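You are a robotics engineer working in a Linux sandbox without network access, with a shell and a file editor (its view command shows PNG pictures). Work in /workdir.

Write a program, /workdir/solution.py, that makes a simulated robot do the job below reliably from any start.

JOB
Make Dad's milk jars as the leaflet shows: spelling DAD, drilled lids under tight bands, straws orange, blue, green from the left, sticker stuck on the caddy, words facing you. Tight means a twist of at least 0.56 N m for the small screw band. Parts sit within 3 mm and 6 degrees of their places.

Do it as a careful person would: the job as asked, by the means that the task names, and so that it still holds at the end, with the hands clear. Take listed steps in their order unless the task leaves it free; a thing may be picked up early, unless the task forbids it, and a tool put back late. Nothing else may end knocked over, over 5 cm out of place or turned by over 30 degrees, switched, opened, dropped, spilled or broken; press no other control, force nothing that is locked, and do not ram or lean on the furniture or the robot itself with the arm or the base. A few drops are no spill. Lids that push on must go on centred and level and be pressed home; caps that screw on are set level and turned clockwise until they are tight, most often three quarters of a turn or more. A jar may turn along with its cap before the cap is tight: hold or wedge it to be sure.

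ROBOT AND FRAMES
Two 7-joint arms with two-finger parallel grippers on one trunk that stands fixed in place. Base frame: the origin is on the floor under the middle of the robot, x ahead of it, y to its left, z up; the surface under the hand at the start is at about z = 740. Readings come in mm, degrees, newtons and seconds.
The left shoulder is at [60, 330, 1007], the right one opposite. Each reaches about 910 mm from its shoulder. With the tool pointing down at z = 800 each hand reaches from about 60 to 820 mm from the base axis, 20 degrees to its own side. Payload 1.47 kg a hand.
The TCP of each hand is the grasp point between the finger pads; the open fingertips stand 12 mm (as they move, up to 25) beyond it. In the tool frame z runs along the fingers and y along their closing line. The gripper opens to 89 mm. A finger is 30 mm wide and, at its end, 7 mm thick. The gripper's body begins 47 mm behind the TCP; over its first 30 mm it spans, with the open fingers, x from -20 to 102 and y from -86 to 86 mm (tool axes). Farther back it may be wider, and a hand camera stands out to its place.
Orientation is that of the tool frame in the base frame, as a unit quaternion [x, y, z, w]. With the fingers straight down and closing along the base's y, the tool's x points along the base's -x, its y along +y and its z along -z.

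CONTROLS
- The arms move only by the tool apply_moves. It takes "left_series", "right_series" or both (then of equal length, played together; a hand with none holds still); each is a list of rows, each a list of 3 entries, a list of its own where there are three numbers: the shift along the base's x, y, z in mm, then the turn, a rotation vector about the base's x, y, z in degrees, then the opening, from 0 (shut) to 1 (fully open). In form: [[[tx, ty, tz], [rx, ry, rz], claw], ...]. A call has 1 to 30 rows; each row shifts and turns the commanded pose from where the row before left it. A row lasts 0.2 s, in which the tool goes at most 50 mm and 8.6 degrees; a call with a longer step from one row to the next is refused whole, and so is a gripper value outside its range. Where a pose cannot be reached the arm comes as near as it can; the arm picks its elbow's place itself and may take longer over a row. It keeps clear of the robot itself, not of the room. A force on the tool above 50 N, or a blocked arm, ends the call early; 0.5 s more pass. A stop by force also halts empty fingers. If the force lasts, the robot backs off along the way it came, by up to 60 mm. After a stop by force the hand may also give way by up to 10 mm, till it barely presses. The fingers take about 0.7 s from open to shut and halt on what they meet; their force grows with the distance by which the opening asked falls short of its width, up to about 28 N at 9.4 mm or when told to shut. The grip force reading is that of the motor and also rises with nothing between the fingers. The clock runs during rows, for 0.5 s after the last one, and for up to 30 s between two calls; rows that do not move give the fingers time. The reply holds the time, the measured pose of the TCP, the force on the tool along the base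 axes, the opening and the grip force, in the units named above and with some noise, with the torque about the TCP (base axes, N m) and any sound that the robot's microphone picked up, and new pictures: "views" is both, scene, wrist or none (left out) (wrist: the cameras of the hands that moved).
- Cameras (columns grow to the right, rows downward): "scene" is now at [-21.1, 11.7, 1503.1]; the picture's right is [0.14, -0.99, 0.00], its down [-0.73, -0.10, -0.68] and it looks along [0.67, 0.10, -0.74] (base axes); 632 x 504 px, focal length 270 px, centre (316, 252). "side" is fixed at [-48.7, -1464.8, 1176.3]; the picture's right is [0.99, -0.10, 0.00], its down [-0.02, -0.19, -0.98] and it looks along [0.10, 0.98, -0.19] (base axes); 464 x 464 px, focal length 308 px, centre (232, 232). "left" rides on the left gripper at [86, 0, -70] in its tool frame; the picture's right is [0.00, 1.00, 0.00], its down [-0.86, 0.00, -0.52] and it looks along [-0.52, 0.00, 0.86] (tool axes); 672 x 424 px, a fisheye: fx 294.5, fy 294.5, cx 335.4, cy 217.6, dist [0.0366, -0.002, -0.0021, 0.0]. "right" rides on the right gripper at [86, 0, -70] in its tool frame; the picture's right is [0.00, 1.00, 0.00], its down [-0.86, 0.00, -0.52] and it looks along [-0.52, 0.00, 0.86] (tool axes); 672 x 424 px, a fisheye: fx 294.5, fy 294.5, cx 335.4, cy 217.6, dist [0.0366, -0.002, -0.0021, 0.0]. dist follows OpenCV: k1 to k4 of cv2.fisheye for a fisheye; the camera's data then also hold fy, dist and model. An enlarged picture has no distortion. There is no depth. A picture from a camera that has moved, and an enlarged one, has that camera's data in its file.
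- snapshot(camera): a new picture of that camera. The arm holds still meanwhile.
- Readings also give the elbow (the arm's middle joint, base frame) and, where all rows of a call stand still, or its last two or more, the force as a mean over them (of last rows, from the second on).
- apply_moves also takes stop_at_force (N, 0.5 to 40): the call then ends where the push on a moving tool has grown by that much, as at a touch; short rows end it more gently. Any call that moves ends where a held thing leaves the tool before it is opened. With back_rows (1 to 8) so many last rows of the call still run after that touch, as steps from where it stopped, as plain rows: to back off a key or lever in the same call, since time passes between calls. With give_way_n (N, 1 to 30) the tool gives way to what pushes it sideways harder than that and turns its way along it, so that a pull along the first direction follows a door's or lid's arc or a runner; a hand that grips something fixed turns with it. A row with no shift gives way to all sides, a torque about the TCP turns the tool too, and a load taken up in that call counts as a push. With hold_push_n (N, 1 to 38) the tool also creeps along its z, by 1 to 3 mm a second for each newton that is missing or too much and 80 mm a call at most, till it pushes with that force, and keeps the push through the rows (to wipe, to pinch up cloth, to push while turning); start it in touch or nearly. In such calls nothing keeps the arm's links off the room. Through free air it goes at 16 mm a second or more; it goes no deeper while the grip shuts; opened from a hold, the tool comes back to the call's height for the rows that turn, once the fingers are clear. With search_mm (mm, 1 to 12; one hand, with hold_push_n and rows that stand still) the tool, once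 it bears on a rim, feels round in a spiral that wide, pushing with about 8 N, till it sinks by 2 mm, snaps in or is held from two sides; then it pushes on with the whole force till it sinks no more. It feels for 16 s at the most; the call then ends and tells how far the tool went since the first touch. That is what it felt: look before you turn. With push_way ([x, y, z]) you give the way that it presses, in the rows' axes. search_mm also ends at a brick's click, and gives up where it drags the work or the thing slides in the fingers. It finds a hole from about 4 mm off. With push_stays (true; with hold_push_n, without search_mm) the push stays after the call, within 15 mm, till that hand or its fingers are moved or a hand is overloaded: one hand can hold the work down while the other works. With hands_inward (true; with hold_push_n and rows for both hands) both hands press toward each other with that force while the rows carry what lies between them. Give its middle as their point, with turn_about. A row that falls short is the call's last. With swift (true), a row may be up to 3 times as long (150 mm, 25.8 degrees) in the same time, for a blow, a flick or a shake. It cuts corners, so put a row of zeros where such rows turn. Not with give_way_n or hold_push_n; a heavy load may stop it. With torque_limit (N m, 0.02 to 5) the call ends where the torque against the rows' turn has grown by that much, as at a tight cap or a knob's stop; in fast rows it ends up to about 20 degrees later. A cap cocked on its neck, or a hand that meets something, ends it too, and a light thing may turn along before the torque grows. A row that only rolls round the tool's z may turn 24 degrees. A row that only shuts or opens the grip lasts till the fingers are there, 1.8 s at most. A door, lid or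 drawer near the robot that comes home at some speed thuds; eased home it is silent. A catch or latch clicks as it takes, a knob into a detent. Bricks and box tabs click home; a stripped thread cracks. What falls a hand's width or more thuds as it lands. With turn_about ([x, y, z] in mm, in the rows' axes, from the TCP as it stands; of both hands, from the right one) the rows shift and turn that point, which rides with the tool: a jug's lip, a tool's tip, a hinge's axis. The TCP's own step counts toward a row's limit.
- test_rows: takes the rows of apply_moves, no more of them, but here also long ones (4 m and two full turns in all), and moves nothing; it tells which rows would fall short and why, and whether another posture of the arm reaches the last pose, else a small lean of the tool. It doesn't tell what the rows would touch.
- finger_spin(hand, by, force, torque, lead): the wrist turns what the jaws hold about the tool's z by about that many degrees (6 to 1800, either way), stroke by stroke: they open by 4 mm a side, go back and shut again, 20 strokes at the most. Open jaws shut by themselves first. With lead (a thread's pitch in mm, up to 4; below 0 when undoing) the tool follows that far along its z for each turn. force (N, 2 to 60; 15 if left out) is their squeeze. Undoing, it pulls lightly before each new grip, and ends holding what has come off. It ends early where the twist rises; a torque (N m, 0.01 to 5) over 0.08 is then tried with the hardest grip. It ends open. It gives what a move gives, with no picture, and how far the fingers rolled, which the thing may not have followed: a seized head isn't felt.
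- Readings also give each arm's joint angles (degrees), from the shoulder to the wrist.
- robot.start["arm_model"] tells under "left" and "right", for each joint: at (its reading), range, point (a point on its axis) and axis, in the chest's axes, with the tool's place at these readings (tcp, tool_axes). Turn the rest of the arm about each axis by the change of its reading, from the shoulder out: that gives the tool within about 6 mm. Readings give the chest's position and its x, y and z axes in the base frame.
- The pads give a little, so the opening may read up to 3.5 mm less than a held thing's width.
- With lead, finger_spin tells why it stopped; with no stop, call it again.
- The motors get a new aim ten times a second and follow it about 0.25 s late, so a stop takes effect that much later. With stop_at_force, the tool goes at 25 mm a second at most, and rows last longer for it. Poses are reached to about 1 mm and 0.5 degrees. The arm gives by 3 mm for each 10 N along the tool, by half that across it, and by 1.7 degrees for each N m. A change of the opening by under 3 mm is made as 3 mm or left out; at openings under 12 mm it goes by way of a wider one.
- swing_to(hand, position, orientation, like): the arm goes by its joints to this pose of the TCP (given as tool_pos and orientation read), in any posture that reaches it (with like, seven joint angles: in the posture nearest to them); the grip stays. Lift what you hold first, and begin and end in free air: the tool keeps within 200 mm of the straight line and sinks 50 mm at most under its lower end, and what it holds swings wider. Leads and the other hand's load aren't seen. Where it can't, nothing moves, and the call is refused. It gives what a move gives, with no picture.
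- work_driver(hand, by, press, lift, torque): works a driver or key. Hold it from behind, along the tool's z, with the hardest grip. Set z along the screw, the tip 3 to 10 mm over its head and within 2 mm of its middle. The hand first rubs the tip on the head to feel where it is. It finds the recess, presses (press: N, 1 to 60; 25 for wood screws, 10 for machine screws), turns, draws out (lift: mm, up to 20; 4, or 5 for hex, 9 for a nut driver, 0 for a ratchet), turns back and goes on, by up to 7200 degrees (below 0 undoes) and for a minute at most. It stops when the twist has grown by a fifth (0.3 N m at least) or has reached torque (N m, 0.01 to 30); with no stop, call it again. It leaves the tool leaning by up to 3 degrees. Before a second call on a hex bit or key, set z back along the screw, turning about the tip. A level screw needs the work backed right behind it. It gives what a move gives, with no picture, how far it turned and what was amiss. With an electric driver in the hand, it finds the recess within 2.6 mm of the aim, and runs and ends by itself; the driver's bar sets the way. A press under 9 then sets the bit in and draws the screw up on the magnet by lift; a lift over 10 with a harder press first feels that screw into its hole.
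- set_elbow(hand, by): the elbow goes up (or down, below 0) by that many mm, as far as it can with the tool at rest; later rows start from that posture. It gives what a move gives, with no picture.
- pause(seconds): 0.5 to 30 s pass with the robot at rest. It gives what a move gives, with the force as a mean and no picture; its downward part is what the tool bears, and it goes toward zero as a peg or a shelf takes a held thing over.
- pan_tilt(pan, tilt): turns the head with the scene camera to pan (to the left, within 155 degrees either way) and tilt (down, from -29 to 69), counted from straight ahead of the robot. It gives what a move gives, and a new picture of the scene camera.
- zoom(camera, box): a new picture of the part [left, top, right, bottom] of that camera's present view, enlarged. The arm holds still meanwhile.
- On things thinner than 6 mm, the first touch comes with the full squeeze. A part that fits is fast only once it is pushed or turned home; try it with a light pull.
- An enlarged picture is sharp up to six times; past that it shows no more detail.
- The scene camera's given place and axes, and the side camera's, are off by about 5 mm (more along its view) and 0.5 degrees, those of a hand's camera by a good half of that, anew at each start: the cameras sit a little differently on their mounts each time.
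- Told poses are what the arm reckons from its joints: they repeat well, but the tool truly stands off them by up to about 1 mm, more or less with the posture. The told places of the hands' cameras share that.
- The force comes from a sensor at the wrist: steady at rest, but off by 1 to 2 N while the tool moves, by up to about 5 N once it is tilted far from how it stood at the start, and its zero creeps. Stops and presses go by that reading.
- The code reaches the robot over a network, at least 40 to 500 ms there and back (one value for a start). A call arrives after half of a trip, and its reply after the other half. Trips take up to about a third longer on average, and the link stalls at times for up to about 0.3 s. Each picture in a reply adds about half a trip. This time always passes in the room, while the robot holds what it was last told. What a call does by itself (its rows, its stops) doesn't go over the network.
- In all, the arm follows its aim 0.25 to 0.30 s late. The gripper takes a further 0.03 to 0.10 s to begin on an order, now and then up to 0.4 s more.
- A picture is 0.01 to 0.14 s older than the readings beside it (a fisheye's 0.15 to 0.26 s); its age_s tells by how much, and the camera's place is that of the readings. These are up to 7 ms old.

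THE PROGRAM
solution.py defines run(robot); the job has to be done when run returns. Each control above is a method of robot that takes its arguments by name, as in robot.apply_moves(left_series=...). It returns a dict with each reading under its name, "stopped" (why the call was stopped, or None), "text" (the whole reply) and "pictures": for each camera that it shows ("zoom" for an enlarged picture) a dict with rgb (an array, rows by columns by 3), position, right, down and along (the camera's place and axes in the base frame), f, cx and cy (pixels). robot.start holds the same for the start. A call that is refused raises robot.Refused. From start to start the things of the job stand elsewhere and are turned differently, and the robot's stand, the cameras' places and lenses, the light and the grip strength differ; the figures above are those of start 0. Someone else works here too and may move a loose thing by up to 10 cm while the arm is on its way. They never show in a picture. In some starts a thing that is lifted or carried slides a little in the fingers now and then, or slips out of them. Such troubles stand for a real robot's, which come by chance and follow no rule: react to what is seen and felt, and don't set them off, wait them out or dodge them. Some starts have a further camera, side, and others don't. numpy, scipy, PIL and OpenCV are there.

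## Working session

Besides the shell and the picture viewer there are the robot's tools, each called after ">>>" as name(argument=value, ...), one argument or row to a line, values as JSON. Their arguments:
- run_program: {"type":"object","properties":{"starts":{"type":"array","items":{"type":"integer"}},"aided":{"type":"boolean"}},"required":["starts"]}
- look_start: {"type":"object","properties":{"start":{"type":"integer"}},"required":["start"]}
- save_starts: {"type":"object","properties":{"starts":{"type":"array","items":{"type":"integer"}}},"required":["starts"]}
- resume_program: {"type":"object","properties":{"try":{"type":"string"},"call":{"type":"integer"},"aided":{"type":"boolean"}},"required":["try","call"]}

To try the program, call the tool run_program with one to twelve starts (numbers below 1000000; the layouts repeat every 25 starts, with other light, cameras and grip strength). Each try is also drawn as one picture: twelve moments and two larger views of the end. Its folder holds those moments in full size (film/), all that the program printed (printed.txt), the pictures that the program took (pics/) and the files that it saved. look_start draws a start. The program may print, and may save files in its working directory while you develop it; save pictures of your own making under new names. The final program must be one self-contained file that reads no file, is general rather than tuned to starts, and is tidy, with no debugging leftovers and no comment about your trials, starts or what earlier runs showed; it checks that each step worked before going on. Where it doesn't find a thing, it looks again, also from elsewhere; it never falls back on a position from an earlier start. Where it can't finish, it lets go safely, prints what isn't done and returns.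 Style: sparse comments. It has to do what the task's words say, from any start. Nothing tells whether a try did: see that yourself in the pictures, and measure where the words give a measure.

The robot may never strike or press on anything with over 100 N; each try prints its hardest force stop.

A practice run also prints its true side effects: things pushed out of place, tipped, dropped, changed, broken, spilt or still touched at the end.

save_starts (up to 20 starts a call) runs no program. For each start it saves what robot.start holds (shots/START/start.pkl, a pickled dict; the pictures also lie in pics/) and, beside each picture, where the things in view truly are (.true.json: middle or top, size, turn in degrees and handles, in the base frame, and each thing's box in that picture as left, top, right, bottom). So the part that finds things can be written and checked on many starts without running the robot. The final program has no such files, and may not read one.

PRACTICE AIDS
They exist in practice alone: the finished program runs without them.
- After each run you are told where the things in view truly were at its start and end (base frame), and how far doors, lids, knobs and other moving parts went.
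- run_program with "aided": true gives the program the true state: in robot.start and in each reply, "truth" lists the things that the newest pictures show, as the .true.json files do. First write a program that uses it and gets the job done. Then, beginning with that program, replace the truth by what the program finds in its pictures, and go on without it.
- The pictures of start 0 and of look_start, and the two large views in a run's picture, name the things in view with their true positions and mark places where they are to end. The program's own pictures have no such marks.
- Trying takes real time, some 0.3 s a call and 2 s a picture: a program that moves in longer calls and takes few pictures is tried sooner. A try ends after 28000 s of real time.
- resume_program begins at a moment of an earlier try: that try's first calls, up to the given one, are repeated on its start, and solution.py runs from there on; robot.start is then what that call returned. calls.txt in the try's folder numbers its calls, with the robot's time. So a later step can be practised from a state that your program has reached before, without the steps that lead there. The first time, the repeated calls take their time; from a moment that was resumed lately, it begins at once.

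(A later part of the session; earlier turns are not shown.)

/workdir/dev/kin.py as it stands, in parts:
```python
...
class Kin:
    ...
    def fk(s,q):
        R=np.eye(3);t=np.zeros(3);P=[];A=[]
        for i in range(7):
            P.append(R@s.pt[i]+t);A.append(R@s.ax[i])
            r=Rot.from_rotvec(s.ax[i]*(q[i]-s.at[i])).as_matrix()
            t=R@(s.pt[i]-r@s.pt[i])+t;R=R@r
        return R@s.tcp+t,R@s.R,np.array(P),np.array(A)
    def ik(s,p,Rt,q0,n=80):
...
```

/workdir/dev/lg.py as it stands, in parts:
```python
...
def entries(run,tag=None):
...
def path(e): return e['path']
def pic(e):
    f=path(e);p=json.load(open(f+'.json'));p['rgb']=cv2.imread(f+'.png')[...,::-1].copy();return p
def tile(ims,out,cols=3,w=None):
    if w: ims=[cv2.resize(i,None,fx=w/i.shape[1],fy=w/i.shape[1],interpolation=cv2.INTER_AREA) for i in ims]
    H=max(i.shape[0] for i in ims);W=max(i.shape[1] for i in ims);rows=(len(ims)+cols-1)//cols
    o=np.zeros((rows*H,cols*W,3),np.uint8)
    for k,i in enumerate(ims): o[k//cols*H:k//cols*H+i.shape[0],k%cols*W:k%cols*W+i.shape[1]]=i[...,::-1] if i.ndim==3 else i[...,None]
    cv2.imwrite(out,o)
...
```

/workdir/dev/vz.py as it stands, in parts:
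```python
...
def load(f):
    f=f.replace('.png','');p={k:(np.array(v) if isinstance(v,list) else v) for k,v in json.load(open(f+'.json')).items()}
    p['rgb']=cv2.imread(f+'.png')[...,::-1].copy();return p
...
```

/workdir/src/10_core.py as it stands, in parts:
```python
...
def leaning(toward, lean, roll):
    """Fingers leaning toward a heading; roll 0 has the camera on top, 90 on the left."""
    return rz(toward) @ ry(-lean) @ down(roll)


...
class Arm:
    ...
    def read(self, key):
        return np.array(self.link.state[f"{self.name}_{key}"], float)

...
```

>>> run_program(
  starts=[102,105,107,111,113,114,115,118,119,120,122,124],
  aided=true,
)

```text
start 102: the program ran to its end; ended at 174 s after 108 calls; force stops 0; side effects: none; picture: runs/030_start102/film.png
truly, at the start (base frame, mm): oak jar caddy middle [538.0, 27.0, 757.0], turned -147.0 degrees; small mason jar middle [587.0, 326.0, 793.0], turned -87.0 degrees; small drilled lid middle [651.0, -172.0, 759.0], turned -91.0 degrees; striped straw middle [753.0, 315.0, 825.0], turned -87.0 degrees; small mason jar middle [606.0, 234.0, 793.0], turned -87.0 degrees; small drilled lid middle [648.0, -264.0, 759.0], turned -91.0 degrees; striped straw middle [746.0, 435.0, 825.0], turned -87.0 degrees; small mason jar middle [607.0, 413.0, 793.0], turned -85.0 degrees; small drilled lid middle [646.0, -356.0, 759.0], turned -91.0 degrees; striped straw middle [749.0, 375.0, 825.0], turned -87.0 degrees; speech bubble sticker middle [558.0, -246.0, 786.0], turned -91.0 degrees; small screw band middle [738.0, -174.0, 753.0], turned -91.0 degrees; small screw band middle [733.0, -358.0, 753.0], turned -91.0 degrees; small screw band middle [735.0, -266.0, 753.0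], turned -91.0 degrees; jar tray middle [647.0, 330.0, 760.0], turned -87.0 degrees
truly, at the end (base frame, mm): oak jar caddy middle [538.0, 27.0, 757.0], turned -147.0 degrees; small mason jar middle [587.0, 326.0, 793.0], turned -87.0 degrees; small drilled lid middle [651.0, -172.0, 759.0], turned -91.0 degrees; striped straw middle [753.0, 315.0, 825.0], turned -87.0 degrees; small mason jar middle [606.0, 234.0, 793.0], turned -87.0 degrees; small drilled lid middle [648.0, -264.0, 759.0], turned -91.0 degrees; striped straw middle [746.0, 435.0, 825.0], turned -87.0 degrees; small mason jar middle [607.0, 413.0, 793.0], turned -85.0 degrees; small drilled lid middle [646.0, -356.0, 759.0], turned -91.0 degrees; striped straw middle [749.0, 375.0, 825.0], turned -87.0 degrees; speech bubble sticker middle [558.0, -246.0, 786.0], turned -91.0 degrees; small screw band middle [738.0, -174.0, 753.0], turned -91.0 degrees; small screw band middle [733.0, -358.0, 753.0], turned -91.0 degrees; small screw band middle [735.0, -266.0, 753.0], turned -91.0 degrees
#62 198s  right [ 488.1 -206.3  916.6] hd -90.8 F [ 0.6 -0.6 -0.4] T [ 0.03 -0.02  0.08] gap 23.5 0.1 q [-87 -24 122 166  30 -56 108]

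start 105: the program ran to its end; ended at 207 s after 115 calls; force stops 0; side effects: none; picture: runs/030_start105/film.png
truly, at the start (base frame, mm): oak jar caddy middle [620.0, -2.0, 757.0], turned 14.0 degrees; small mason jar middle [588.0, 287.0, 793.0], turned -92.0 degrees; small drilled lid middle [651.0, -193.0, 759.0], turned -94.0 degrees; striped straw middle [753.0, 263.0, 825.0], turned -92.0 degrees; small mason jar middle [601.0, 194.0, 793.0], turned -92.0 degrees; small drilled lid middle [644.0, -285.0, 759.0], turned -94.0 degrees; striped straw middle [756.0, 383.0, 825.0], turned -92.0 degrees; small mason jar middle [587.0, 395.0, 793.0], turned 86.0 degrees; small drilled lid middle [637.0, -377.0, 759.0], turned -94.0 degrees; striped straw middle [754.0, 323.0, 825.0], turned -92.0 degrees; speech bubble sticker middle [555.0, -262.0, 786.0], turned -94.0 degrees; small screw band middle [737.0, -200.0, 753.0], turned -94.0 degrees; small screw band middle [724.0, -383.0, 753.0], turned -94.0 degrees; small screw band middle [730.0, -292.0, 753.0], turned -94.0 degrees; lid tray middle [638.0, -288.0, 763.0], turned -94.0 degrees; jar tray middle [648.0, 286.0, 760.0], turned -92.0 degrees
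truly, at the end (base frame, mm): oak jar caddy middle [620.0, -2.0, 757.0], turned 14.0 degrees; small mason jar middle [588.0, 287.0, 793.0], turned -92.0 degrees; small drilled lid middle [651.0, -193.0, 759.0], turned -94.0 degrees; striped straw middle [753.0, 263.0, 825.0], turned -92.0 degrees; small mason jar middle [601.0, 194.0, 793.0], turned -92.0 degrees; small drilled lid middle [644.0, -285.0, 759.0], turned -94.0 degrees; striped straw middle [756.0, 383.0, 825.0], turned -92.0 degrees; small mason jar middle [587.0, 395.0, 793.0], turned 86.0 degrees; small drilled lid middle [637.0, -377.0, 759.0], turned -94.0 degrees; striped straw middle [754.0, 323.0, 825.0], turned -92.0 degrees; speech bubble sticker middle [555.0, -262.0, 786.0], turned -94.0 degrees; small screw band middle [737.0, -200.0, 753.0], turned -94.0 degrees; small screw band middle [724.0, -383.0, 753.0], turned -94.0 degrees; small screw band middle [730.0, -292.0, 753.0], turned -94.0 degrees
#63 213s  right [ 484.3 -221.6  916.4] hd -93.8 F [ 0.6 -0.2  0. ] T [0.02 0.03 0.02] gap 24.5 0.0 q [-10  22  48 162  44 -77  75]

start 107: the program ran to its end; ended at 207 s after 108 calls; force stops 0; side effects: none; picture: runs/030_start107/film.png
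truly, at the start (base frame, mm): oak jar caddy middle [528.0, 10.0, 757.0], turned 29.0 degrees; small mason jar middle [591.0, 309.0, 793.0], turned -92.0 degrees; small drilled lid middle [660.0, -185.0, 759.0], turned -90.0 degrees; striped straw middle [755.0, 283.0, 825.0], turned -92.0 degrees; small mason jar middle [602.0, 216.0, 793.0], turned -92.0 degrees; small drilled lid middle [660.0, -277.0, 759.0], turned -90.0 degrees; striped straw middle [760.0, 402.0, 825.0], turned -92.0 degrees; small mason jar middle [547.0, 407.0, 793.0], turned 123.0 degrees; small drilled lid middle [660.0, -369.0, 759.0], turned -90.0 degrees; striped straw middle [757.0, 342.0, 825.0], turned -92.0 degrees; speech bubble sticker middle [570.0, -260.0, 786.0], turned -90.0 degrees; small screw band middle [747.0, -185.0, 753.0], turned -90.0 degrees; small screw band middle [747.0, -369.0, 753.0], turned -90.0 degrees; small screw band middle [747.0, -277.0, 753.0], turned -90.0 degrees; jar tray middle [651.0, 307.0, 760.0], turned -92.0 degrees; lid tray middle [655.0, -280.0, 763.0], turned -90.0 degrees
truly, at the end (base frame, mm): oak jar caddy middle [528.0, 10.0, 757.0], turned 29.0 degrees; small mason jar middle [591.0, 309.0, 793.0], turned -92.0 degrees; small drilled lid middle [660.0, -185.0, 759.0], turned -90.0 degrees; striped straw middle [755.0, 283.0, 825.0], turned -92.0 degrees; small mason jar middle [602.0, 216.0, 793.0], turned -92.0 degrees; small drilled lid middle [660.0, -277.0, 759.0], turned -90.0 degrees; striped straw middle [760.0, 402.0, 825.0], turned -92.0 degrees; small mason jar middle [547.0, 407.0, 793.0], turned 123.0 degrees; small drilled lid middle [660.0, -369.0, 759.0], turned -90.0 degrees; striped straw middle [757.0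, 342.0, 825.0], turned -92.0 degrees; speech bubble sticker middle [570.0, -260.0, 786.0], turned -90.0 degrees; small screw band middle [747.0, -185.0, 753.0], turned -90.0 degrees; small screw band middle [747.0, -369.0, 753.0], turned -90.0 degrees; small screw band middle [747.0, -277.0, 753.0], turned -90.0 degrees
#63 226s  right [ 499.2 -219.9  917.1] hd -90.1 F [-0.8  0.2  0.2] T [-0.05 -0.05 -0.02] gap 23.5 0.0 q [-76 -49  98 168   0 -53 143]

start 111: the program ran to its end; ended at 189 s after 115 calls; force stops 0; side effects: none; picture: runs/030_start111/film.png
truly, at the start (base frame, mm): oak jar caddy middle [559.0, 34.0, 757.0], turned -169.0 degrees; small mason jar middle [595.0, 320.0, 793.0], turned -90.0 degrees; small drilled lid middle [662.0, -179.0, 759.0], turned -90.0 degrees; striped straw middle [760.0, 300.0, 825.0], turned -90.0 degrees; small mason jar middle [610.0, 227.0, 793.0], turned -90.0 degrees; small drilled lid middle [662.0, -271.0, 759.0], turned -90.0 degrees; striped straw middle [760.0, 420.0, 825.0], turned -90.0 degrees; small mason jar middle [572.0, 497.0, 787.0], turned -1.0 degrees; small drilled lid middle [661.0, -363.0, 759.0], turned -90.0 degrees; striped straw middle [760.0, 360.0, 825.0], turned -90.0 degrees; speech bubble sticker middle [571.0, -254.0, 786.0], turned -90.0 degrees; small screw band middle [749.0, -179.0, 753.0], turned -90.0 degrees; small screw band middle [748.0, -363.0, 753.0], turned -90.0 degrees; small screw band middle [749.0, -271.0, 753.0], turned -90.0 degrees
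truly, at the end (base frame, mm): oak jar caddy middle [559.0, 34.0, 757.0], turned -169.0 degrees; small mason jar middle [595.0, 320.0, 793.0], turned -90.0 degrees; small drilled lid middle [662.0, -179.0, 759.0], turned -90.0 degrees; striped straw middle [760.0, 300.0, 825.0], turned -90.0 degrees; small mason jar middle [610.0, 227.0, 793.0], turned -90.0 degrees; small drilled lid middle [662.0, -271.0, 759.0], turned -90.0 degrees; striped straw middle [760.0, 420.0, 825.0], turned -90.0 degrees; small mason jar middle [572.0, 497.0, 787.0], turned -1.0 degrees; small drilled lid middle [661.0, -363.0, 759.0], turned -90.0 degrees; striped straw middle [760.0, 360.0, 825.0], turned -90.0 degrees; speech bubble sticker middle [571.0, -254.0, 786.0], turned -90.0 degrees; small screw band middle [749.0, -179.0, 753.0], turned -90.0 degrees; small screw band middle [748.0, -363.0, 753.0], turned -90.0 degrees; small screw band middle [749.0, -271.0, 753.0], turned -90.0 degrees
#63 199s  right [ 500.5 -214.6  916.6] hd -90.1 F [ 0.2 -0.6  1.4] T [0.08 0.28 0.08] gap 23.7 0.1 q [-75 -50  99 167   0 -52 144]

start 113: the program crashed; ended at 88 s after 55 calls; force stops 0; side effects: none; picture: runs/030_start113/film.png
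truly, at the start (base frame, mm): oak jar caddy middle [670.0, 10.0, 757.0], turned 178.0 degrees; small mason jar middle [581.0, 302.0, 793.0], turned -95.0 degrees; small drilled lid middle [653.0, -197.0, 759.0], turned -89.0 degrees; striped straw middle [744.0, 268.0, 825.0], turned -95.0 degrees; small mason jar middle [588.0, 208.0, 793.0], turned -95.0 degrees; small drilled lid middle [654.0, -289.0, 759.0], turned -89.0 degrees; striped straw middle [754.0, 387.0, 825.0], turned -95.0 degrees; small mason jar middle [556.0, 415.0, 793.0], turned 5.0 degrees; small drilled lid middle [655.0, -381.0, 759.0], turned -89.0 degrees; striped straw middle [749.0, 328.0, 825.0], turned -95.0 degrees; speech bubble sticker middle [564.0, -274.0, 786.0], turned -89.0 degrees; small screw band middle [740.0, -196.0, 753.0], turned -89.0 degrees; small screw band middle [742.0, -380.0, 753.0], turned -89.0 degrees; small screw band middle [741.0, -288.0, 753.0], turned -89.0 degrees
truly, at the end (base frame, mm): oak jar caddy middle [670.0, 10.0, 757.0], turned 178.0 degrees; small mason jar middle [581.0, 302.0, 793.0], turned -95.0 degrees; small drilled lid middle [653.0, -197.0, 759.0], turned -89.0 degrees; striped straw middle [744.0, 268.0, 825.0], turned -95.0 degrees; small mason jar middle [588.0, 208.0, 793.0], turned -95.0 degrees; small drilled lid middle [654.0, -289.0, 759.0], turned -89.0 degrees; striped straw middle [754.0, 387.0, 825.0], turned -95.0 degrees; small mason jar middle [556.0, 415.0, 793.0], turned 5.0 degrees; small drilled lid middle [655.0, -381.0, 759.0], turned -89.0 degrees; striped straw middle [749.0, 328.0, 825.0], turned -95.0 degrees; speech bubble sticker middle [564.0, -274.0, 786.0], turned -89.0 degrees; small screw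 band middle [740.0, -196.0, 753.0], turned -89.0 degrees; small screw band middle [742.0, -380.0, 753.0], turned -89.0 degrees; small screw band middle [741.0, -288.0, 753.0], turned -89.0 degrees; milk jar leaflet middle [923.0, 39.0, 873.0], turned -89.0 degrees; jar tray middle [641.0, 297.0, 760.0], turned -95.0 degrees
Traceback (most recent call last):
  File "solution.py", line 281, in run
    R.move(R.within_reach(at(g+30*way(hp)+off(),900)),down(hp),gap=82);look(R,'caddy',at(xy(c),774),135);R.settle(at(g,815),down(hp),1);look(R,'caddy_low');R.move(at(g,900))
                                                                                                                                                            ~~~~~~^^^^^^^^^^^
  File "solution.py", line 205, in move
    self.check_pose(pos, rot)
    ~~~~~~~~~~~~~~~^^^^^^^^^^
  File "solution.py", line 210, in check_pose
    raise Trouble(f"the {self.name} hand did not reach {np.round(pos)}")
<run_path>.Trouble: the right hand did not reach [671.  44. 900.]

start 114: the program ran to its end; ended at 178 s after 112 calls; force stops 0; side effects: none; picture: runs/030_start114/film.png
truly, at the start (base frame, mm): oak jar caddy middle [606.0, 5.0, 757.0], turned -93.0 degrees; small mason jar middle [583.0, 322.0, 793.0], turned -95.0 degrees; small drilled lid middle [660.0, -185.0, 759.0], turned -90.0 degrees; striped straw middle [746.0, 288.0, 825.0], turned -95.0 degrees; small mason jar middle [590.0, 228.0, 793.0], turned -95.0 degrees; small drilled lid middle [660.0, -277.0, 759.0], turned -90.0 degrees; striped straw middle [755.0, 408.0, 825.0], turned -95.0 degrees; small mason jar middle [550.0, 432.0, 793.0], turned -40.0 degrees; small drilled lid middle [660.0, -369.0, 759.0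], turned -90.0 degrees; striped straw middle [750.0, 348.0, 825.0], turned -95.0 degrees; speech bubble sticker middle [570.0, -261.0, 786.0], turned -90.0 degrees; small screw band middle [747.0, -185.0, 753.0], turned -90.0 degrees; small screw band middle [747.0, -369.0, 753.0], turned -90.0 degrees; small screw band middle [747.0, -277.0, 753.0], turned -90.0 degrees
truly, at the end (base frame, mm): oak jar caddy middle [606.0, 5.0, 757.0], turned -93.0 degrees; small mason jar middle [583.0, 322.0, 793.0], turned -95.0 degrees; small drilled lid middle [660.0, -185.0, 759.0], turned -90.0 degrees; striped straw middle [746.0, 288.0, 825.0], turned -95.0 degrees; small mason jar middle [590.0, 228.0, 793.0], turned -95.0 degrees; small drilled lid middle [660.0, -277.0, 759.0], turned -90.0 degrees; striped straw middle [755.0, 408.0, 825.0], turned -95.0 degrees; small mason jar middle [550.0, 432.0, 793.0], turned -40.0 degrees; small drilled lid middle [660.0, -369.0, 759.0], turned -90.0 degrees; striped straw middle [750.0, 348.0, 825.0], turned -95.0 degrees; speech bubble sticker middle [570.0, -261.0, 786.0], turned -90.0 degrees; small screw band middle [747.0, -185.0, 753.0], turned -90.0 degrees; small screw band middle [747.0, -369.0, 753.0], turned -90.0 degrees; small screw band middle [747.0, -277.0, 753.0], turned -90.0 degrees
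#62 190s  right [ 500.6 -221.5  916.6] hd -90.0 F [-0.5  0.1  1.4] T [ 0.    0.17 -0.01] gap 23.5 0.0 q [-78 -45 101 167   3 -54 138]

start 115: the program ran to its end; ended at 187 s after 115 calls; force stops 0; side effects: none; picture: runs/030_start115/film.png
truly, at the start (base frame, mm): oak jar caddy middle [600.0, 5.0, 757.0], turned 6.0 degrees; small mason jar middle [589.0, 313.0, 793.0], turned -89.0 degrees; small drilled lid middle [649.0, -187.0, 759.0], turned -92.0 degrees; striped straw middle [754.0, 296.0, 825.0], turned -89.0 degrees; small mason jar middle [606.0, 220.0, 793.0], turned -89.0 degrees; small drilled lid middle [646.0, -279.0, 759.0], turned -92.0 degrees; striped straw middle [752.0, 416.0, 825.0], turned -89.0 degrees; small mason jar middle [555.0, 396.0, 793.0], turned 145.0 degrees; small drilled lid middle [643.0, -371.0, 759.0], turned -92.0 degrees; striped straw middle [753.0, 356.0, 825.0], turned -89.0 degrees; speech bubble sticker middle [556.0, -260.0, 786.0], turned -92.0 degrees; small screw band middle [735.0, -190.0, 753.0], turned -92.0 degrees; small screw band middle [730.0, -374.0, 753.0], turned -92.0 degrees; small screw band middle [733.0, -282.0, 753.0], turned -92.0 degrees; jar tray middle [649.0, 314.0, 760.0], turned -89.0 degrees; lid tray middle [641.0, -282.0, 763.0], turned -92.0 degrees
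truly, at the end (base frame, mm): oak jar caddy middle [600.0, 5.0, 757.0], turned 6.0 degrees; small mason jar middle [589.0, 313.0, 793.0], turned -89.0 degrees; small drilled lid middle [649.0, -187.0, 759.0], turned -92.0 degrees; striped straw middle [754.0, 296.0, 825.0], turned -89.0 degrees; small mason jar middle [606.0, 220.0, 793.0], turned -89.0 degrees; small drilled lid middle [646.0, -279.0, 759.0], turned -92.0 degrees; striped straw middle [752.0, 416.0, 825.0], turned -89.0 degrees; small mason jar middle [555.0, 396.0, 793.0], turned 145.0 degrees; small drilled lid middle [643.0, -371.0, 759.0], turned -92.0 degrees; striped straw middle [753.0, 356.0, 825.0], turned -89.0 degrees; speech bubble sticker middle [556.0, -260.0, 786.0], turned -92.0 degrees; small screw band middle [735.0, -190.0, 753.0], turned -92.0 degrees; small screw band middle [730.0, -374.0, 753.0], turned -92.0 degrees; small screw band middle [733.0, -282.0, 753.0], turned -92.0 degrees
#63 195s  right [ 485.8 -219.5  916.1] hd -92.2 F [-0.8  2.2 -0.4] T [-0.12 -0.11 -0.3 ] gap 23.7 0.0 q [ -3  19  39 163  40 -73  79]

start 118: the program ran to its end; ended at 211 s after 110 calls; force stops 0; side effects: none; picture: runs/030_start118/film.png
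truly, at the start (base frame, mm): oak jar caddy middle [545.0, 2.0, 757.0], turned 88.0 degrees; small mason jar middle [588.0, 309.0, 793.0], turned -89.0 degrees; small drilled lid middle [660.0, -185.0, 759.0], turned -90.0 degrees; striped straw middle [753.0, 291.0, 825.0], turned -89.0 degrees; small mason jar middle [604.0, 216.0, 793.0], turned -89.0 degrees; small drilled lid middle [660.0, -277.0, 759.0], turned -90.0 degrees; striped straw middle [752.0, 411.0, 825.0], turned -89.0 degrees; small mason jar middle [597.0, 402.0, 793.0], turned -89.0 degrees; small drilled lid middle [660.0, -369.0, 759.0], turned -90.0 degrees; striped straw middle [753.0, 351.0, 825.0], turned -89.0 degrees; speech bubble sticker middle [570.0, -261.0, 786.0], turned -90.0 degrees; small screw band middle [747.0, -185.0, 753.0], turned -90.0 degrees; small screw band middle [747.0, -369.0, 753.0], turned -90.0 degrees; small screw band middle [747.0, -277.0, 753.0], turned -90.0 degrees; lid tray middle [655.0, -280.0, 763.0], turned -90.0 degrees
truly, at the end (base frame, mm): oak jar caddy middle [545.0, 2.0, 757.0], turned 88.0 degrees; small mason jar middle [588.0, 309.0, 793.0], turned -89.0 degrees; small drilled lid middle [660.0, -185.0, 759.0], turned -90.0 degrees; striped straw middle [753.0, 291.0, 825.0], turned -89.0 degrees; small mason jar middle [604.0, 216.0, 793.0], turned -89.0 degrees; small drilled lid middle [660.0, -277.0, 759.0], turned -90.0 degrees; striped straw middle [752.0, 411.0, 825.0], turned -89.0 degrees; small mason jar middle [597.0, 402.0, 793.0], turned -89.0 degrees; small drilled lid middle [660.0, -369.0, 759.0], turned -90.0 degrees; striped straw middle [753.0, 351.0, 825.0], turned -89.0 degrees; speech bubble sticker middle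 [570.0, -261.0, 786.0], turned -90.0 degrees; small screw band middle [747.0, -185.0, 753.0], turned -90.0 degrees; small screw band middle [747.0, -369.0, 753.0], turned -90.0 degrees; small screw band middle [747.0, -277.0, 753.0], turned -90.0 degrees
#63 221s  right [ 499.4 -220.9  916.5] hd -90.0 F [-0.4  0.1  0.4] T [-0.02  0.03 -0.03] gap 23.5 0.0 q [-76 -49  99 168   0 -53 144]

start 119: the program ran to its end; ended at 173 s after 108 calls; force stops 0; side effects: none; picture: runs/030_start119/film.png
truly, at the start (base frame, mm): oak jar caddy middle [603.0, -78.0, 757.0], turned -95.0 degrees; small mason jar middle [594.0, 214.0, 793.0], turned -89.0 degrees; small drilled lid middle [659.0, -279.0, 759.0], turned -92.0 degrees; striped straw middle [760.0, 196.0, 825.0], turned -89.0 degrees; small mason jar middle [611.0, 122.0, 793.0], turned -89.0 degrees; small drilled lid middle [655.0, -371.0, 759.0], turned -92.0 degrees; striped straw middle [759.0, 316.0, 825.0], turned -89.0 degrees; small mason jar middle [603.0, 307.0, 793.0], turned -89.0 degrees; small drilled lid middle [652.0, -462.0, 759.0], turned -92.0 degrees; striped straw middle [759.0, 256.0, 825.0], turned -89.0 degrees; speech bubble sticker middle [565.0, -351.0, 786.0], turned -92.0 degrees; small screw band middle [746.0, -282.0, 753.0], turned -92.0 degrees; small screw band middle [739.0, -466.0, 753.0], turned -92.0 degrees; small screw band middle [742.0, -374.0, 753.0], turned -92.0 degrees; jar tray middle [655.0, 215.0, 760.0], turned -89.0 degrees; lid tray middle [650.0, -373.0, 763.0], turned -92.0 degrees
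truly, at the end (base frame, mm): oak jar caddy middle [603.0, -78.0, 757.0], turned -95.0 degrees; small mason jar middle [594.0, 214.0, 793.0], turned -89.0 degrees; small drilled lid middle [659.0, -279.0, 759.0], turned -92.0 degrees; striped straw middle [760.0, 196.0, 825.0], turned -89.0 degrees; small mason jar middle [611.0, 122.0, 793.0], turned -89.0 degrees; small drilled lid middle [655.0, -371.0, 759.0], turned -92.0 degrees; striped straw middle [759.0, 316.0, 825.0], turned -89.0 degrees; small mason jar middle [603.0, 307.0, 793.0], turned -89.0 degrees; small drilled lid middle [652.0, -462.0, 759.0], turned -92.0 degrees; striped straw middle [759.0, 256.0, 825.0], turned -89.0 degrees; speech bubble sticker middle [565.0, -351.0, 786.0], turned -92.0 degrees; small screw band middle [746.0, -282.0, 753.0], turned -92.0 degrees; small screw band middle [739.0, -466.0, 753.0], turned -92.0 degrees; small screw band middle [742.0, -374.0, 753.0], turned -92.0 degrees; lid tray middle [650.0, -373.0, 763.0], turned -92.0 degrees
#62 195s  right [ 494.3 -311.6  916.9] hd -92.0 F [ 0.1 -0.1  0. ] T [ 0.03 -0.02  0.05] gap 23.6 0.1 q [ -4  12  13 170  12 -70  88]

start 120: the program ran to its end; ended at 203 s after 112 calls; force stops 0; side effects: none; picture: runs/030_start120/film.png
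truly, at the start (base frame, mm): oak jar caddy middle [549.0, 56.0, 757.0], turned 24.0 degrees; small mason jar middle [581.0, 349.0, 793.0], turned -92.0 degrees; small drilled lid middle [660.0, -135.0, 759.0], turned -90.0 degrees; striped straw middle [746.0, 325.0, 825.0], turned -92.0 degrees; small mason jar middle [594.0, 256.0, 793.0], turned -92.0 degrees; small drilled lid middle [660.0, -227.0, 759.0], turned -90.0 degrees; striped straw middle [749.0, 445.0, 825.0], turned -92.0 degrees; small mason jar middle [594.0, 442.0, 793.0], turned -92.0 degrees; small drilled lid middle [660.0, -319.0, 759.0], turned -90.0 degrees; striped straw middle [747.0, 385.0, 825.0], turned -92.0 degrees; speech bubble sticker middle [570.0, -210.0, 786.0], turned -90.0 degrees; small screw band middle [747.0, -135.0, 753.0], turned -90.0 degrees; small screw band middle [747.0, -319.0, 753.0], turned -90.0 degrees; small screw band middle [747.0, -227.0, 753.0], turned -90.0 degrees; lid tray middle [655.0, -230.0, 763.0], turned -90.0 degrees
truly, at the end (base frame, mm): oak jar caddy middle [549.0, 56.0, 757.0], turned 24.0 degrees; small mason jar middle [581.0, 349.0, 793.0], turned -92.0 degrees; small drilled lid middle [660.0, -135.0, 759.0], turned -90.0 degrees; striped straw middle [746.0, 325.0, 825.0], turned -92.0 degrees; small mason jar middle [594.0, 256.0, 793.0], turned -92.0 degrees; small drilled lid middle [660.0, -227.0, 759.0], turned -90.0 degrees; striped straw middle [749.0, 445.0, 825.0], turned -92.0 degrees; small mason jar middle [594.0, 442.0, 793.0], turned -92.0 degrees; small drilled lid middle [660.0, -319.0, 759.0], turned -90.0 degrees; striped straw middle [747.0, 385.0, 825.0], turned -92.0 degrees; speech bubble sticker middle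 [570.0, -210.0, 786.0], turned -90.0 degrees; small screw band middle [747.0, -135.0, 753.0], turned -90.0 degrees; small screw band middle [747.0, -319.0, 753.0], turned -90.0 degrees; small screw band middle [747.0, -227.0, 753.0], turned -90.0 degrees
#62 217s  right [ 500.  -170.4  917.5] hd -89.9 F [ 0.  -0.6  0.9] T [0.01 0.16 0.09] gap 23.6 0.0 q [-68 -46 103 164  14 -43 136]

start 122: the program crashed; ended at 64 s after 36 calls; force stops 0; side effects: none; picture: runs/030_start122/film.png
truly, at the start (base frame, mm): oak jar caddy middle [658.0, 38.0, 757.0], turned 162.0 degrees; small mason jar middle [595.0, 320.0, 793.0], turned -90.0 degrees; small drilled lid middle [660.0, -185.0, 759.0], turned -90.0 degrees; striped straw middle [760.0, 300.0, 825.0], turned -90.0 degrees; small mason jar middle [610.0, 227.0, 793.0], turned -90.0 degrees; small drilled lid middle [660.0, -277.0, 759.0], turned -90.0 degrees; striped straw middle [760.0, 420.0, 825.0], turned -90.0 degrees; small mason jar middle [586.0, 432.0, 793.0], turned -124.0 degrees; small drilled lid middle [660.0, -369.0, 759.0], turned -90.0 degrees; striped straw middle [760.0, 360.0, 825.0], turned -90.0 degrees; speech bubble sticker middle [570.0, -260.0, 786.0], turned -90.0 degrees; small screw band middle [747.0, -185.0, 753.0], turned -90.0 degrees; small screw band middle [747.0, -369.0, 753.0], turned -90.0 degrees; small screw band middle [747.0, -277.0, 753.0], turned -90.0 degrees; lid tray middle [655.0, -280.0, 763.0], turned -90.0 degrees
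truly, at the end (base frame, mm): oak jar caddy middle [658.0, 38.0, 757.0], turned 162.0 degrees; small mason jar middle [595.0, 320.0, 793.0], turned -90.0 degrees; small drilled lid middle [660.0, -185.0, 759.0], turned -90.0 degrees; striped straw middle [760.0, 300.0, 825.0], turned -90.0 degrees; small mason jar middle [610.0, 227.0, 793.0], turned -90.0 degrees; small drilled lid middle [660.0, -277.0, 759.0], turned -90.0 degrees; striped straw middle [760.0, 420.0, 825.0], turned -90.0 degrees; small mason jar middle [586.0, 432.0, 793.0], turned -124.0 degrees; small drilled lid middle [660.0, -369.0, 759.0], turned -90.0 degrees; striped straw middle [760.0, 360.0, 825.0], turned -90.0 degrees; speech bubble sticker middle [570.0, -260.0, 786.0], turned -90.0 degrees; small screw band middle [747.0, -185.0, 753.0], turned -90.0 degrees; small screw band middle [747.0, -369.0, 753.0], turned -90.0 degrees; small screw band middle [747.0, -277.0, 753.0], turned -90.0 degrees; milk jar leaflet middle [921.0, 10.0, 873.0], turned -89.0 degrees; jar tray middle [655.0, 320.0, 760.0], turned -90.0 degrees
Traceback (most recent call last):
  File "solution.py", line 275, in run
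    a.move(at(C,880 if k==-135 else 835),down(b+k))
    ~~~~~~^^^^^^^^^^^^^^^^^^^^^^^^^^^^^^^^^^^^^^^^^
  File "solution.py", line 205, in move
    self.check_pose(pos, rot)
    ~~~~~~~~~~~~~~~^^^^^^^^^^
  File "solution.py", line 210, in check_pose
    raise Trouble(f"the {self.name} hand did not reach {np.round(pos)}")
<run_path>.Trouble: the right hand did not reach [666.  63. 880.]

start 124: the program crashed; ended at 103 s after 61 calls; force stops 0; side effects: none; picture: runs/030_start124/film.png
truly, at the start (base frame, mm): oak jar caddy middle [649.0, 14.0, 757.0], turned 175.0 degrees; small mason jar middle [588.0, 327.0, 793.0], turned -91.0 degrees; small drilled lid middle [654.0, -185.0, 759.0], turned -96.0 degrees; striped straw middle [753.0, 304.0, 825.0], turned -91.0 degrees; small mason jar middle [601.0, 234.0, 793.0], turned -91.0 degrees; small drilled lid middle [644.0, -276.0, 759.0], turned -96.0 degrees; striped straw middle [756.0, 424.0, 825.0], turned -91.0 degrees; small mason jar middle [548.0, 441.0, 793.0], turned -62.0 degrees; small drilled lid middle [635.0, -368.0, 759.0], turned -96.0 degrees; striped straw middle [754.0, 364.0, 825.0], turned -91.0 degrees; speech bubble sticker middle [556.0, -251.0, 786.0], turned -96.0 degrees; small screw band middle [740.0, -194.0, 753.0], turned -96.0 degrees; small screw band middle [721.0, -377.0, 753.0], turned -96.0 degrees; small screw band middle [731.0, -285.0, 753.0], turned -96.0 degrees; lid tray middle [639.0, -279.0, 763.0], turned -96.0 degrees; jar tray middle [649.0, 326.0, 760.0], turned -91.0 degrees
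truly, at the end (base frame, mm): oak jar caddy middle [649.0, 14.0, 757.0], turned 175.0 degrees; small mason jar middle [588.0, 327.0, 793.0], turned -91.0 degrees; small drilled lid middle [654.0, -185.0, 759.0], turned -96.0 degrees; striped straw middle [753.0, 304.0, 825.0], turned -91.0 degrees; small mason jar middle [601.0, 234.0, 793.0], turned -91.0 degrees; small drilled lid middle [644.0, -276.0, 759.0], turned -96.0 degrees; striped straw middle [756.0, 424.0, 825.0], turned -91.0 degrees; small mason jar middle [548.0, 441.0, 793.0], turned -62.0 degrees; small drilled lid middle [635.0, -368.0, 759.0], turned -96.0 degrees; striped straw middle [754.0, 364.0, 825.0], turned -91.0 degrees; speech bubble sticker middle [556.0, -251.0, 786.0], turned -96.0 degrees; small screw band middle [740.0, -194.0, 753.0], turned -96.0 degrees; small screw band middle [721.0, -377.0, 753.0], turned -96.0 degrees; small screw band middle [731.0, -285.0, 753.0], turned -96.0 degrees; lid tray middle [639.0, -279.0, 763.0], turned -96.0 degrees
Traceback (most recent call last):
  File "solution.py", line 284, in run
    R.move(at(S-[80,0,0],930));RS=leaning(st['yaw']+90,68,-90);R.move(S+[-70,40,90]+off(),RS,gap=24);look(R,'sticker',S+off(),70);R.move(S+[-75,10,55]);look(R,'sticker2',S,60);R.move(S+[-70,40,130]);sh(R)
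                                                                                                                                  ~~~~~~^^^^^^^^^^^^^^^
  File "solution.py", line 205, in move
    self.check_pose(pos, rot)
    ~~~~~~~~~~~~~~~^^^^^^^^^^
  File "solution.py", line 210, in check_pose
    raise Trouble(f"the {self.name} hand did not reach {np.round(pos)}")
<run_path>.Trouble: the right hand did not reach [ 481. -241.  842.]
```

```bash
cd /workdir; cat dev/kin.py; python3 - <<'E'
import pickle
s=pickle.load(open('shots/0/start.pkl','rb'))
for k,v in s['arm_model']['right'].items(): print(k,v)
E
tail -n 2 runs/030_start124/log.jsonl | python3 -c "
import sys,json
for l in sys.stdin: print(json.loads(l)['state'])"
```

```text
import numpy as np,pickle
from scipy.spatial.transform import Rotation as Rot
class Kin:
    def __init__(s,m,chest=(0,0,1007)):
        s.at=np.radians(m['at']);s.lim=np.radians(m['range']);s.pt=np.array(m['point'])+chest
        s.ax=np.array(m['axis']);s.ax/=np.linalg.norm(s.ax,axis=1)[:,None]
        s.tcp=np.array(m['tcp'])+chest;s.R=np.array(m['tool_axes']).T
    def fk(s,q):
        R=np.eye(3);t=np.zeros(3);P=[];A=[]
        for i in range(7):
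            P.append(R@s.pt[i]+t);A.append(R@s.ax[i])
            r=Rot.from_rotvec(s.ax[i]*(q[i]-s.at[i])).as_matrix()
            t=R@(s.pt[i]-r@s.pt[i])+t;R=R@r
        return R@s.tcp+t,R@s.R,np.array(P),np.array(A)
    def ik(s,p,Rt,q0,n=80):
        q=np.array(q0,float)
        for _ in range(n):
            x,R,P,A=s.fk(q)
            e=np.r_[(p-x)/300,Rot.from_matrix(Rt@R.T).as_rotvec()]
            if np.linalg.norm(e)<1e-4: break
            J=np.vstack([np.cross(A,x-P).T/300,A.T])
            d=J.T@np.linalg.solve(J@J.T+1e-3*np.eye(6),e)
            q=np.clip(q+d*min(1,.3/np.abs(d).max()),s.lim[:,0],s.lim[:,1])
        return q,np.linalg.norm(e)
def down(yaw):
    return Rot.from_euler('z',yaw,degrees=True).as_matrix()@np.diag([-1.,1,-1])
if __name__=='__main__':
    np.set_printoptions(precision=1,suppress=True,linewidth=150)
    st=pickle.load(open('../shots/0/start.pkl','rb'))
    K={h:Kin(st['arm_model'][h]) for h in('left','right')}
    for h in K:
        x,R,P,A=K[h].fk(np.zeros(7));print(h,x,R,P,A,sep='\n')
    for s in range(25):
        t=pickle.load(open(f'../shots/{s}/start.pkl','rb'))
        print(s,[ (np.array(t[h+'_joint angles']),K[h].fk(np.radians(t[h+'_joint angles']))[0]-t[h+'_tool_pos']) for h in K])
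at [-55.35, -16.32, 19.8, 114.34, 5.57, 81.13, 142.8]
range [[-175.0, 175.0], [-116.0, 118.0], [-175.0, 175.0], [-3.0, 181.0], [-175.0, 175.0], [-95.0, 178.0], [-175.0, 175.0]]
point [[60.0, -330.0, 0.0], [60.0, -330.0, 0.0], [13.2, -262.3, 281.2], [54.8, -291.2, 295.1], [338.5, -496.7, 318.3], [338.5, -496.7, 318.3], [399.1, -542.6, 221.2]]
axis [[0.0, 0.0, 1.0], [0.8226, 0.5686, 0.0], [-0.1598, 0.2311, 0.9597], [0.5891, 0.8024, -0.0952], [0.7875, -0.5966, -0.1547], [0.6039, 0.7971, 0.0007], [-0.0001, 0.0009, -1.0]]
slides [False, False, False, False, False, False, False]
tcp [399.1, -542.4, 71.4]
tool_axes [[-1.0, -0.0009, 0.0001], [-0.0009, 1.0, 0.0009], [-0.0001, 0.0009, -1.0]]
{'left_tool_pos': [299.8, 500.1, 1000.0], 'left_orientation': [0.706, 0.708, 0.0, -0.001], 'left_contact_force': [0.1, 0.0, -0.1], 'left_torque': [-0.01, 0.02, 0.0], 'left_finger_gap': 60.1, 'left_gripper_force': 0.1, 'left_joint angles': [-35.8, -36.5, 0.4, 143.7, 0.2, 72.9, 54.5], 'left_elbow': [-46.9, 251.9, 1274.0], 'right_tool_pos': [549.7, -268.2, 869.8], 'right_orientation': [-0.706, 0.708, 0.0, 0.0], 'right_contact_force': [-0.1, -0.4, 0.3], 'right_torque': [0.05, -0.02, -0.01], 'right_finger_gap': 82.1, 'right_gripper_force': 0.1, 'right_joint angles': [4.7, 11.3, 2.5, 119.9, -0.6, 48.7, 97.7], 'right_elbow': [168.1, -319.0, 1284.0], "right joints allow a turn about the tool's z of": [80.0, -280.0]}
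{'left_tool_pos': [299.8, 500.1, 1000.0], 'left_orientation': [0.707, 0.707, 0.0, -0.001], 'left_contact_force': [0.2, 0.2, -0.4], 'left_torque': [-0.04, 0.03, 0.01], 'left_finger_gap': 60.1, 'left_gripper_force': 0.0, 'left_joint angles': [-35.8, -36.5, 0.4, 143.7, 0.2, 72.9, 54.5], 'left_elbow': [-46.9, 251.9, 1274.0], 'right_tool_pos': [479.9, -204.3, 876.6], 'right_orientation': [-0.556, 0.616, -0.415, 0.373], 'right_contact_force': [-0.5, 0.8, 0.4], 'right_torque': [-0.05, 0.04, -0.07], 'right_finger_gap': 23.5, 'right_gripper_force': 0.0, 'right_joint angles': [-49.2, -84.4, 106.0, 150.1, 153.6, 16.1, 33.3], 'right_elbow': [-92.9, -75.1, 1021.1], "right joints allow a turn about the tool's z of": [10.0, 0.0]}
```

```bash
cd /workdir; cat > dev/post.py <<'E'
import sys;sys.path.insert(0,'/workdir/dev')
exec(open('/workdir/src/10_core.py').read())
import kin,pickle
np.set_printoptions(precision=0,suppress=True,linewidth=200)
st=pickle.load(open('/workdir/shots/0/start.pkl','rb'))
K={h:kin.Kin(st['arm_model'][h]) for h in('left','right')}
def sols(h,p,R,n=150):
    k=K[h];rng=np.random.default_rng(0);out=[]
    for i in range(n):
        q0=rng.uniform(k.lim[:,0],k.lim[:,1])*.8;q0[3]=2.3
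        q,e=k.ik(np.array(p,float),R,q0,50)
        if e<1e-3:
            P=k.fk(q)[2];m=np.degrees(np.minimum(q-k.lim[:,0],k.lim[:,1]-q)).min()
            out.append((np.degrees(q),P[3],P[4],m))
    return out
if __name__=='__main__':
  for p,sy in(([535,-260,797],0),([525,-250,797],-6),([535,-368,797],0),([361,-5,793],0)):
    print(p,sy)
    S=sols('right',p,leaning(sy,68,-90));last={}
    for q,el,w,m in sorted(S,key=lambda s:(s[0][5]>0,s[1][1])):
        key=(q[5]>0,round(el[1]/50),round(el[0]/100))
        if el[2]>1000 and m>5 and q[1]>-5 and key not in last: last[key]=1;print('  q',q,'elbow',el,'wrist',w,'margin %d'%m)
E
python3 dev/post.py
```

```text
[535, -260, 797] 0
  q [-18.  56.  33. 148.  12. -90.  65.] elbow [ 322. -385. 1137.] wrist [ 280. -228.  825.] margin 5
  q [-14.  54.  30. 148.  12. -89.  69.] elbow [ 321. -370. 1144.] wrist [ 280. -233.  824.] margin 5
  q [ 13.  47.   3. 150.  15. -84.  92.] elbow [ 303. -271. 1169.] wrist [ 278. -263.  819.] margin 10
  q [ 36.  49. -19. 151.  16. -80. 110.] elbow [ 275. -194. 1162.] wrist [ 279. -286.  823.] margin 14
  q [ 42.  51. -25. 151.  15. -79. 115.] elbow [ 265. -173. 1156.] wrist [ 280. -292.  826.] margin 15
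  q [ 54.  56. -36. 152.  15. -77. 127.] elbow [ 242. -133. 1136.] wrist [ 283. -305.  833.] margin 18
  q [ 65.  64. -46. 153.  13. -74. 140.] elbow [ 213.  -93. 1103.] wrist [ 288. -318.  844.] margin 20
  q [ 80.  83. -60. 154.   7. -70. 166.] elbow [ 156.  -48. 1018.] wrist [ 299. -334.  873.] margin 8
  q [ -61.   39.   63.  153. -170.   63. -128.] elbow [ 200. -486. 1218.] wrist [ 329. -307.  945.] margin 5
  q [ -51.   30.   56.  153. -168.   61. -118.] elbow [ 202. -434. 1247.] wrist [ 331. -296.  952.] margin 7
  q [ -14.   17.   25.  152. -166.   57. -101.] elbow [ 193. -340. 1273.] wrist [ 334. -274.  959.] margin 9
  q [   1.   16.   11.  152. -165.   56.  -97.] elbow [ 189. -317. 1275.] wrist [ 334. -269.  960.] margin 9
  q [  42.   17.  -26.  151. -165.   53.  -86.] elbow [ 175. -259. 1272.] wrist [ 335. -255.  960.] margin 10
  q [  63.   23.  -45.  150. -164.   51.  -77.] elbow [ 160. -214. 1262.] wrist [ 334. -243.  958.] margin 10
  q [  73.   28.  -53.  150. -165.   49.  -70.] elbow [ 148. -182. 1250.] wrist [ 333. -234.  956.] margin 10
  q [  77.   31.  -56.  150. -165.   48.  -67.] elbow [ 142. -168. 1243.] wrist [ 332. -230.  954.] margin 10
  q [  90.   46.  -64.  149. -167.   44.  -49.] elbow [ 106. -102. 1193.] wrist [ 328. -210.  943.] margin 8
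  q [  97.   59.  -67.  148. -169.   41.  -34.] elbow [  76.  -65. 1142.] wrist [ 322. -197.  929.] margin 5
[525, -250, 797] -6
  q [  3.  50.  21. 148.  26. -89.  82.] elbow [ 315. -299. 1157.] wrist [ 270. -213.  820.] margin 6
  q [ 24.  47.   1. 149.  29. -82.  97.] elbow [ 288. -229. 1170.] wrist [ 268. -233.  820.] margin 12
  q [ 35.  47.  -9. 150.  29. -79. 105.] elbow [ 270. -194. 1169.] wrist [ 268. -243.  821.] margin 16
  q [ 48.  49. -21. 151.  29. -75. 115.] elbow [ 245. -155. 1161.] wrist [ 268. -255.  825.] margin 20
  q [ 60.  54. -33. 153.  27. -70. 126.] elbow [ 215. -116. 1144.] wrist [ 270. -268.  832.] margin 24
  q [ 78.  66. -48. 155.  21. -63. 146.] elbow [ 159.  -63. 1094.] wrist [ 275. -287.  851.] margin 26
  q [ 81.  70. -52. 155.  19. -61. 153.] elbow [ 143.  -53. 1077.] wrist [ 277. -292.  857.] margin 22
  q [ -69.   64.   68.  156. -169.   79. -149.] elbow [ 202. -566. 1120.] wrist [ 305. -293.  926.] margin 5
  q [ -62.   50.   67.  156. -164.   75. -137.] elbow [ 213. -518. 1180.] wrist [ 311. -283.  938.] margin 11
  q [ -52.   35.   62.  155. -158.   70. -124.] elbow [ 214. -450. 1232.] wrist [ 317. -271.  948.] margin 16
  q [ -44.   28.   57.  154. -156.   67. -117.] elbow [ 210. -412. 1251.] wrist [ 319. -263.  952.] margin 18
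  q [ -15.   18.   32.  153. -153.   61. -105.] elbow [ 195. -338. 1272.] wrist [ 323. -249.  958.] margin 22
  q [  -5.   16.   23.  152. -152.   59. -102.] elbow [ 191. -321. 1274.] wrist [ 323. -245.  958.] margin 22
  q [  37.   16.  -17.  151. -151.   54.  -92.] elbow [ 172. -263. 1274.] wrist [ 325. -232.  960.] margin 23
  q [  67.   22.  -44.  150. -151.   49.  -82.] elbow [ 151. -210. 1264.] wrist [ 327. -219.  959.] margin 23
  q [  82.   31.  -56.  149. -152.   44.  -72.] elbow [ 129. -163. 1243.] wrist [ 327. -206.  957.] margin 23
  q [  95.   48.  -65.  147. -156.   36.  -52.] elbow [  86.  -95. 1188.] wrist [ 325. -182.  945.] margin 19
  q [ 102.   62.  -67.  145. -162.   30.  -33.] elbow [  50.  -57. 1125.] wrist [ 319. -164.  928.] margin 13
[535, -368, 797] 0
  q [-67.  75.  55. 153.  -7. -78.  26.] elbow [ 213. -582. 1052.] wrist [ 294. -300.  859.] margin 17
  q [-64.  72.  53. 153.  -8. -78.  31.] elbow [ 222. -572. 1067.] wrist [ 292. -303.  854.] margin 16
  q [-49.  58.  39. 152.  -9. -81.  51.] elbow [ 261. -515. 1126.] wrist [ 284. -320.  834.] margin 14
  q [-34.  51.  24. 151.  -9. -83.  67.] elbow [ 285. -456. 1155.] wrist [ 280. -338.  825.] margin 12
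  q [-25.  48.  16. 151.  -9. -84.  74.] elbow [ 295. -425. 1164.] wrist [ 279. -348.  822.] margin 11
  q [  2.  48. -10. 150.  -8. -86.  96.] elbow [ 312. -332. 1166.] wrist [ 278. -375.  819.] margin 8
  q [ 12.  50. -20. 150.  -7. -87. 104.] elbow [ 314. -294. 1158.] wrist [ 279. -387.  821.] margin 7
  q [ 18.  52. -26. 150.  -6. -88. 110.] elbow [ 314. -271. 1150.] wrist [ 279. -394.  823.] margin 7
  q [ 31.  59. -39. 150.  -5. -89. 123.] elbow [ 310. -218. 1123.] wrist [ 282. -409.  830.] margin 6
[361, -5, 793] 0
  q [ 143.   88.  -75.  124. -145.  -20.  -22.] elbow [-145. -114. 1002.] wrist [143.  65. 912.] margin 29
  q [ 58.  53.  22. 131.  73. -85.  86.] elbow [ 182.  -95. 1144.] wrist [104.  -0. 815.] margin 9
  q [118.  57. -32. 132.  97. -41.  92.] elbow [ -41.  -77. 1127.] wrist [104.  -7. 815.] margin 48
  q [113.  55. -27. 132.  94. -46.  93.] elbow [ -20.  -74. 1137.] wrist [104.  -8. 815.] margin 48
  q [ 90.  49.  -7. 132.  84. -63.  92.] elbow [  68.  -74. 1158.] wrist [104.  -8. 815.] margin 31
  q [  -9.   82.   74.  150. -147.  127. -139.] elbow [ 356. -328. 1034.] wrist [151. -63. 931.] margin 28
  q [  -8.   77.   74.  150. -142.  124. -135.] elbow [ 353. -319. 1060.] wrist [152. -59. 935.] margin 31
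  q [  -4.   65.   72.  148. -132.  116. -127.] elbow [ 336. -297. 1115.] wrist [155. -51. 942.] margin 32
  q [  12.   39.   59.  146. -115.   93. -114.] elbow [ 251. -243. 1218.] wrist [158. -37. 950.] margin 35
  q [  16.   36.   56.  145. -113.   89. -113.] elbow [ 235. -235. 1228.] wrist [158. -35. 950.] margin 35
  q [  22.   31.   50.  145. -110.   85. -112.] elbow [ 212. -225. 1240.] wrist [159. -33. 951.] margin 36
  q [  52.   22.   20.  144. -104.   71. -108.] elbow [ 141. -196. 1260.] wrist [159. -28. 953.] margin 36
  q [154.  85. -59. 148.  51.   3. 155.] elbow [-185. -161. 1006.] wrist [120. -74. 855.] margin 20
  q [ 116.   29.  -44.  143.  -94.   46. -104.] elbow [  17. -157. 1245.] wrist [160. -23. 954.] margin 37
  q [ 138.   49.  -66.  143.  -83.   24. -105.] elbow [ -80. -136. 1184.] wrist [160. -24. 954.] margin 37
```

```bash
cd /workdir
python3 - <<'E'
import sys;sys.path.insert(0,'dev')
from lg import *
import glob
runs=sorted(glob.glob('/workdir/runs/029_*')+glob.glob('/workdir/runs/030_*'))
ims=[pic(entries(r,'fingers')[0])['rgb'] for r in runs[:12]]
tile(ims,'pics/m.png',4,400)
ims=[pic(entries(r,'survey')[0])['rgb'] for r in runs[:12]]
tile(ims,'pics/m1.png',3,530)
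E
```

```text
(no output)
```

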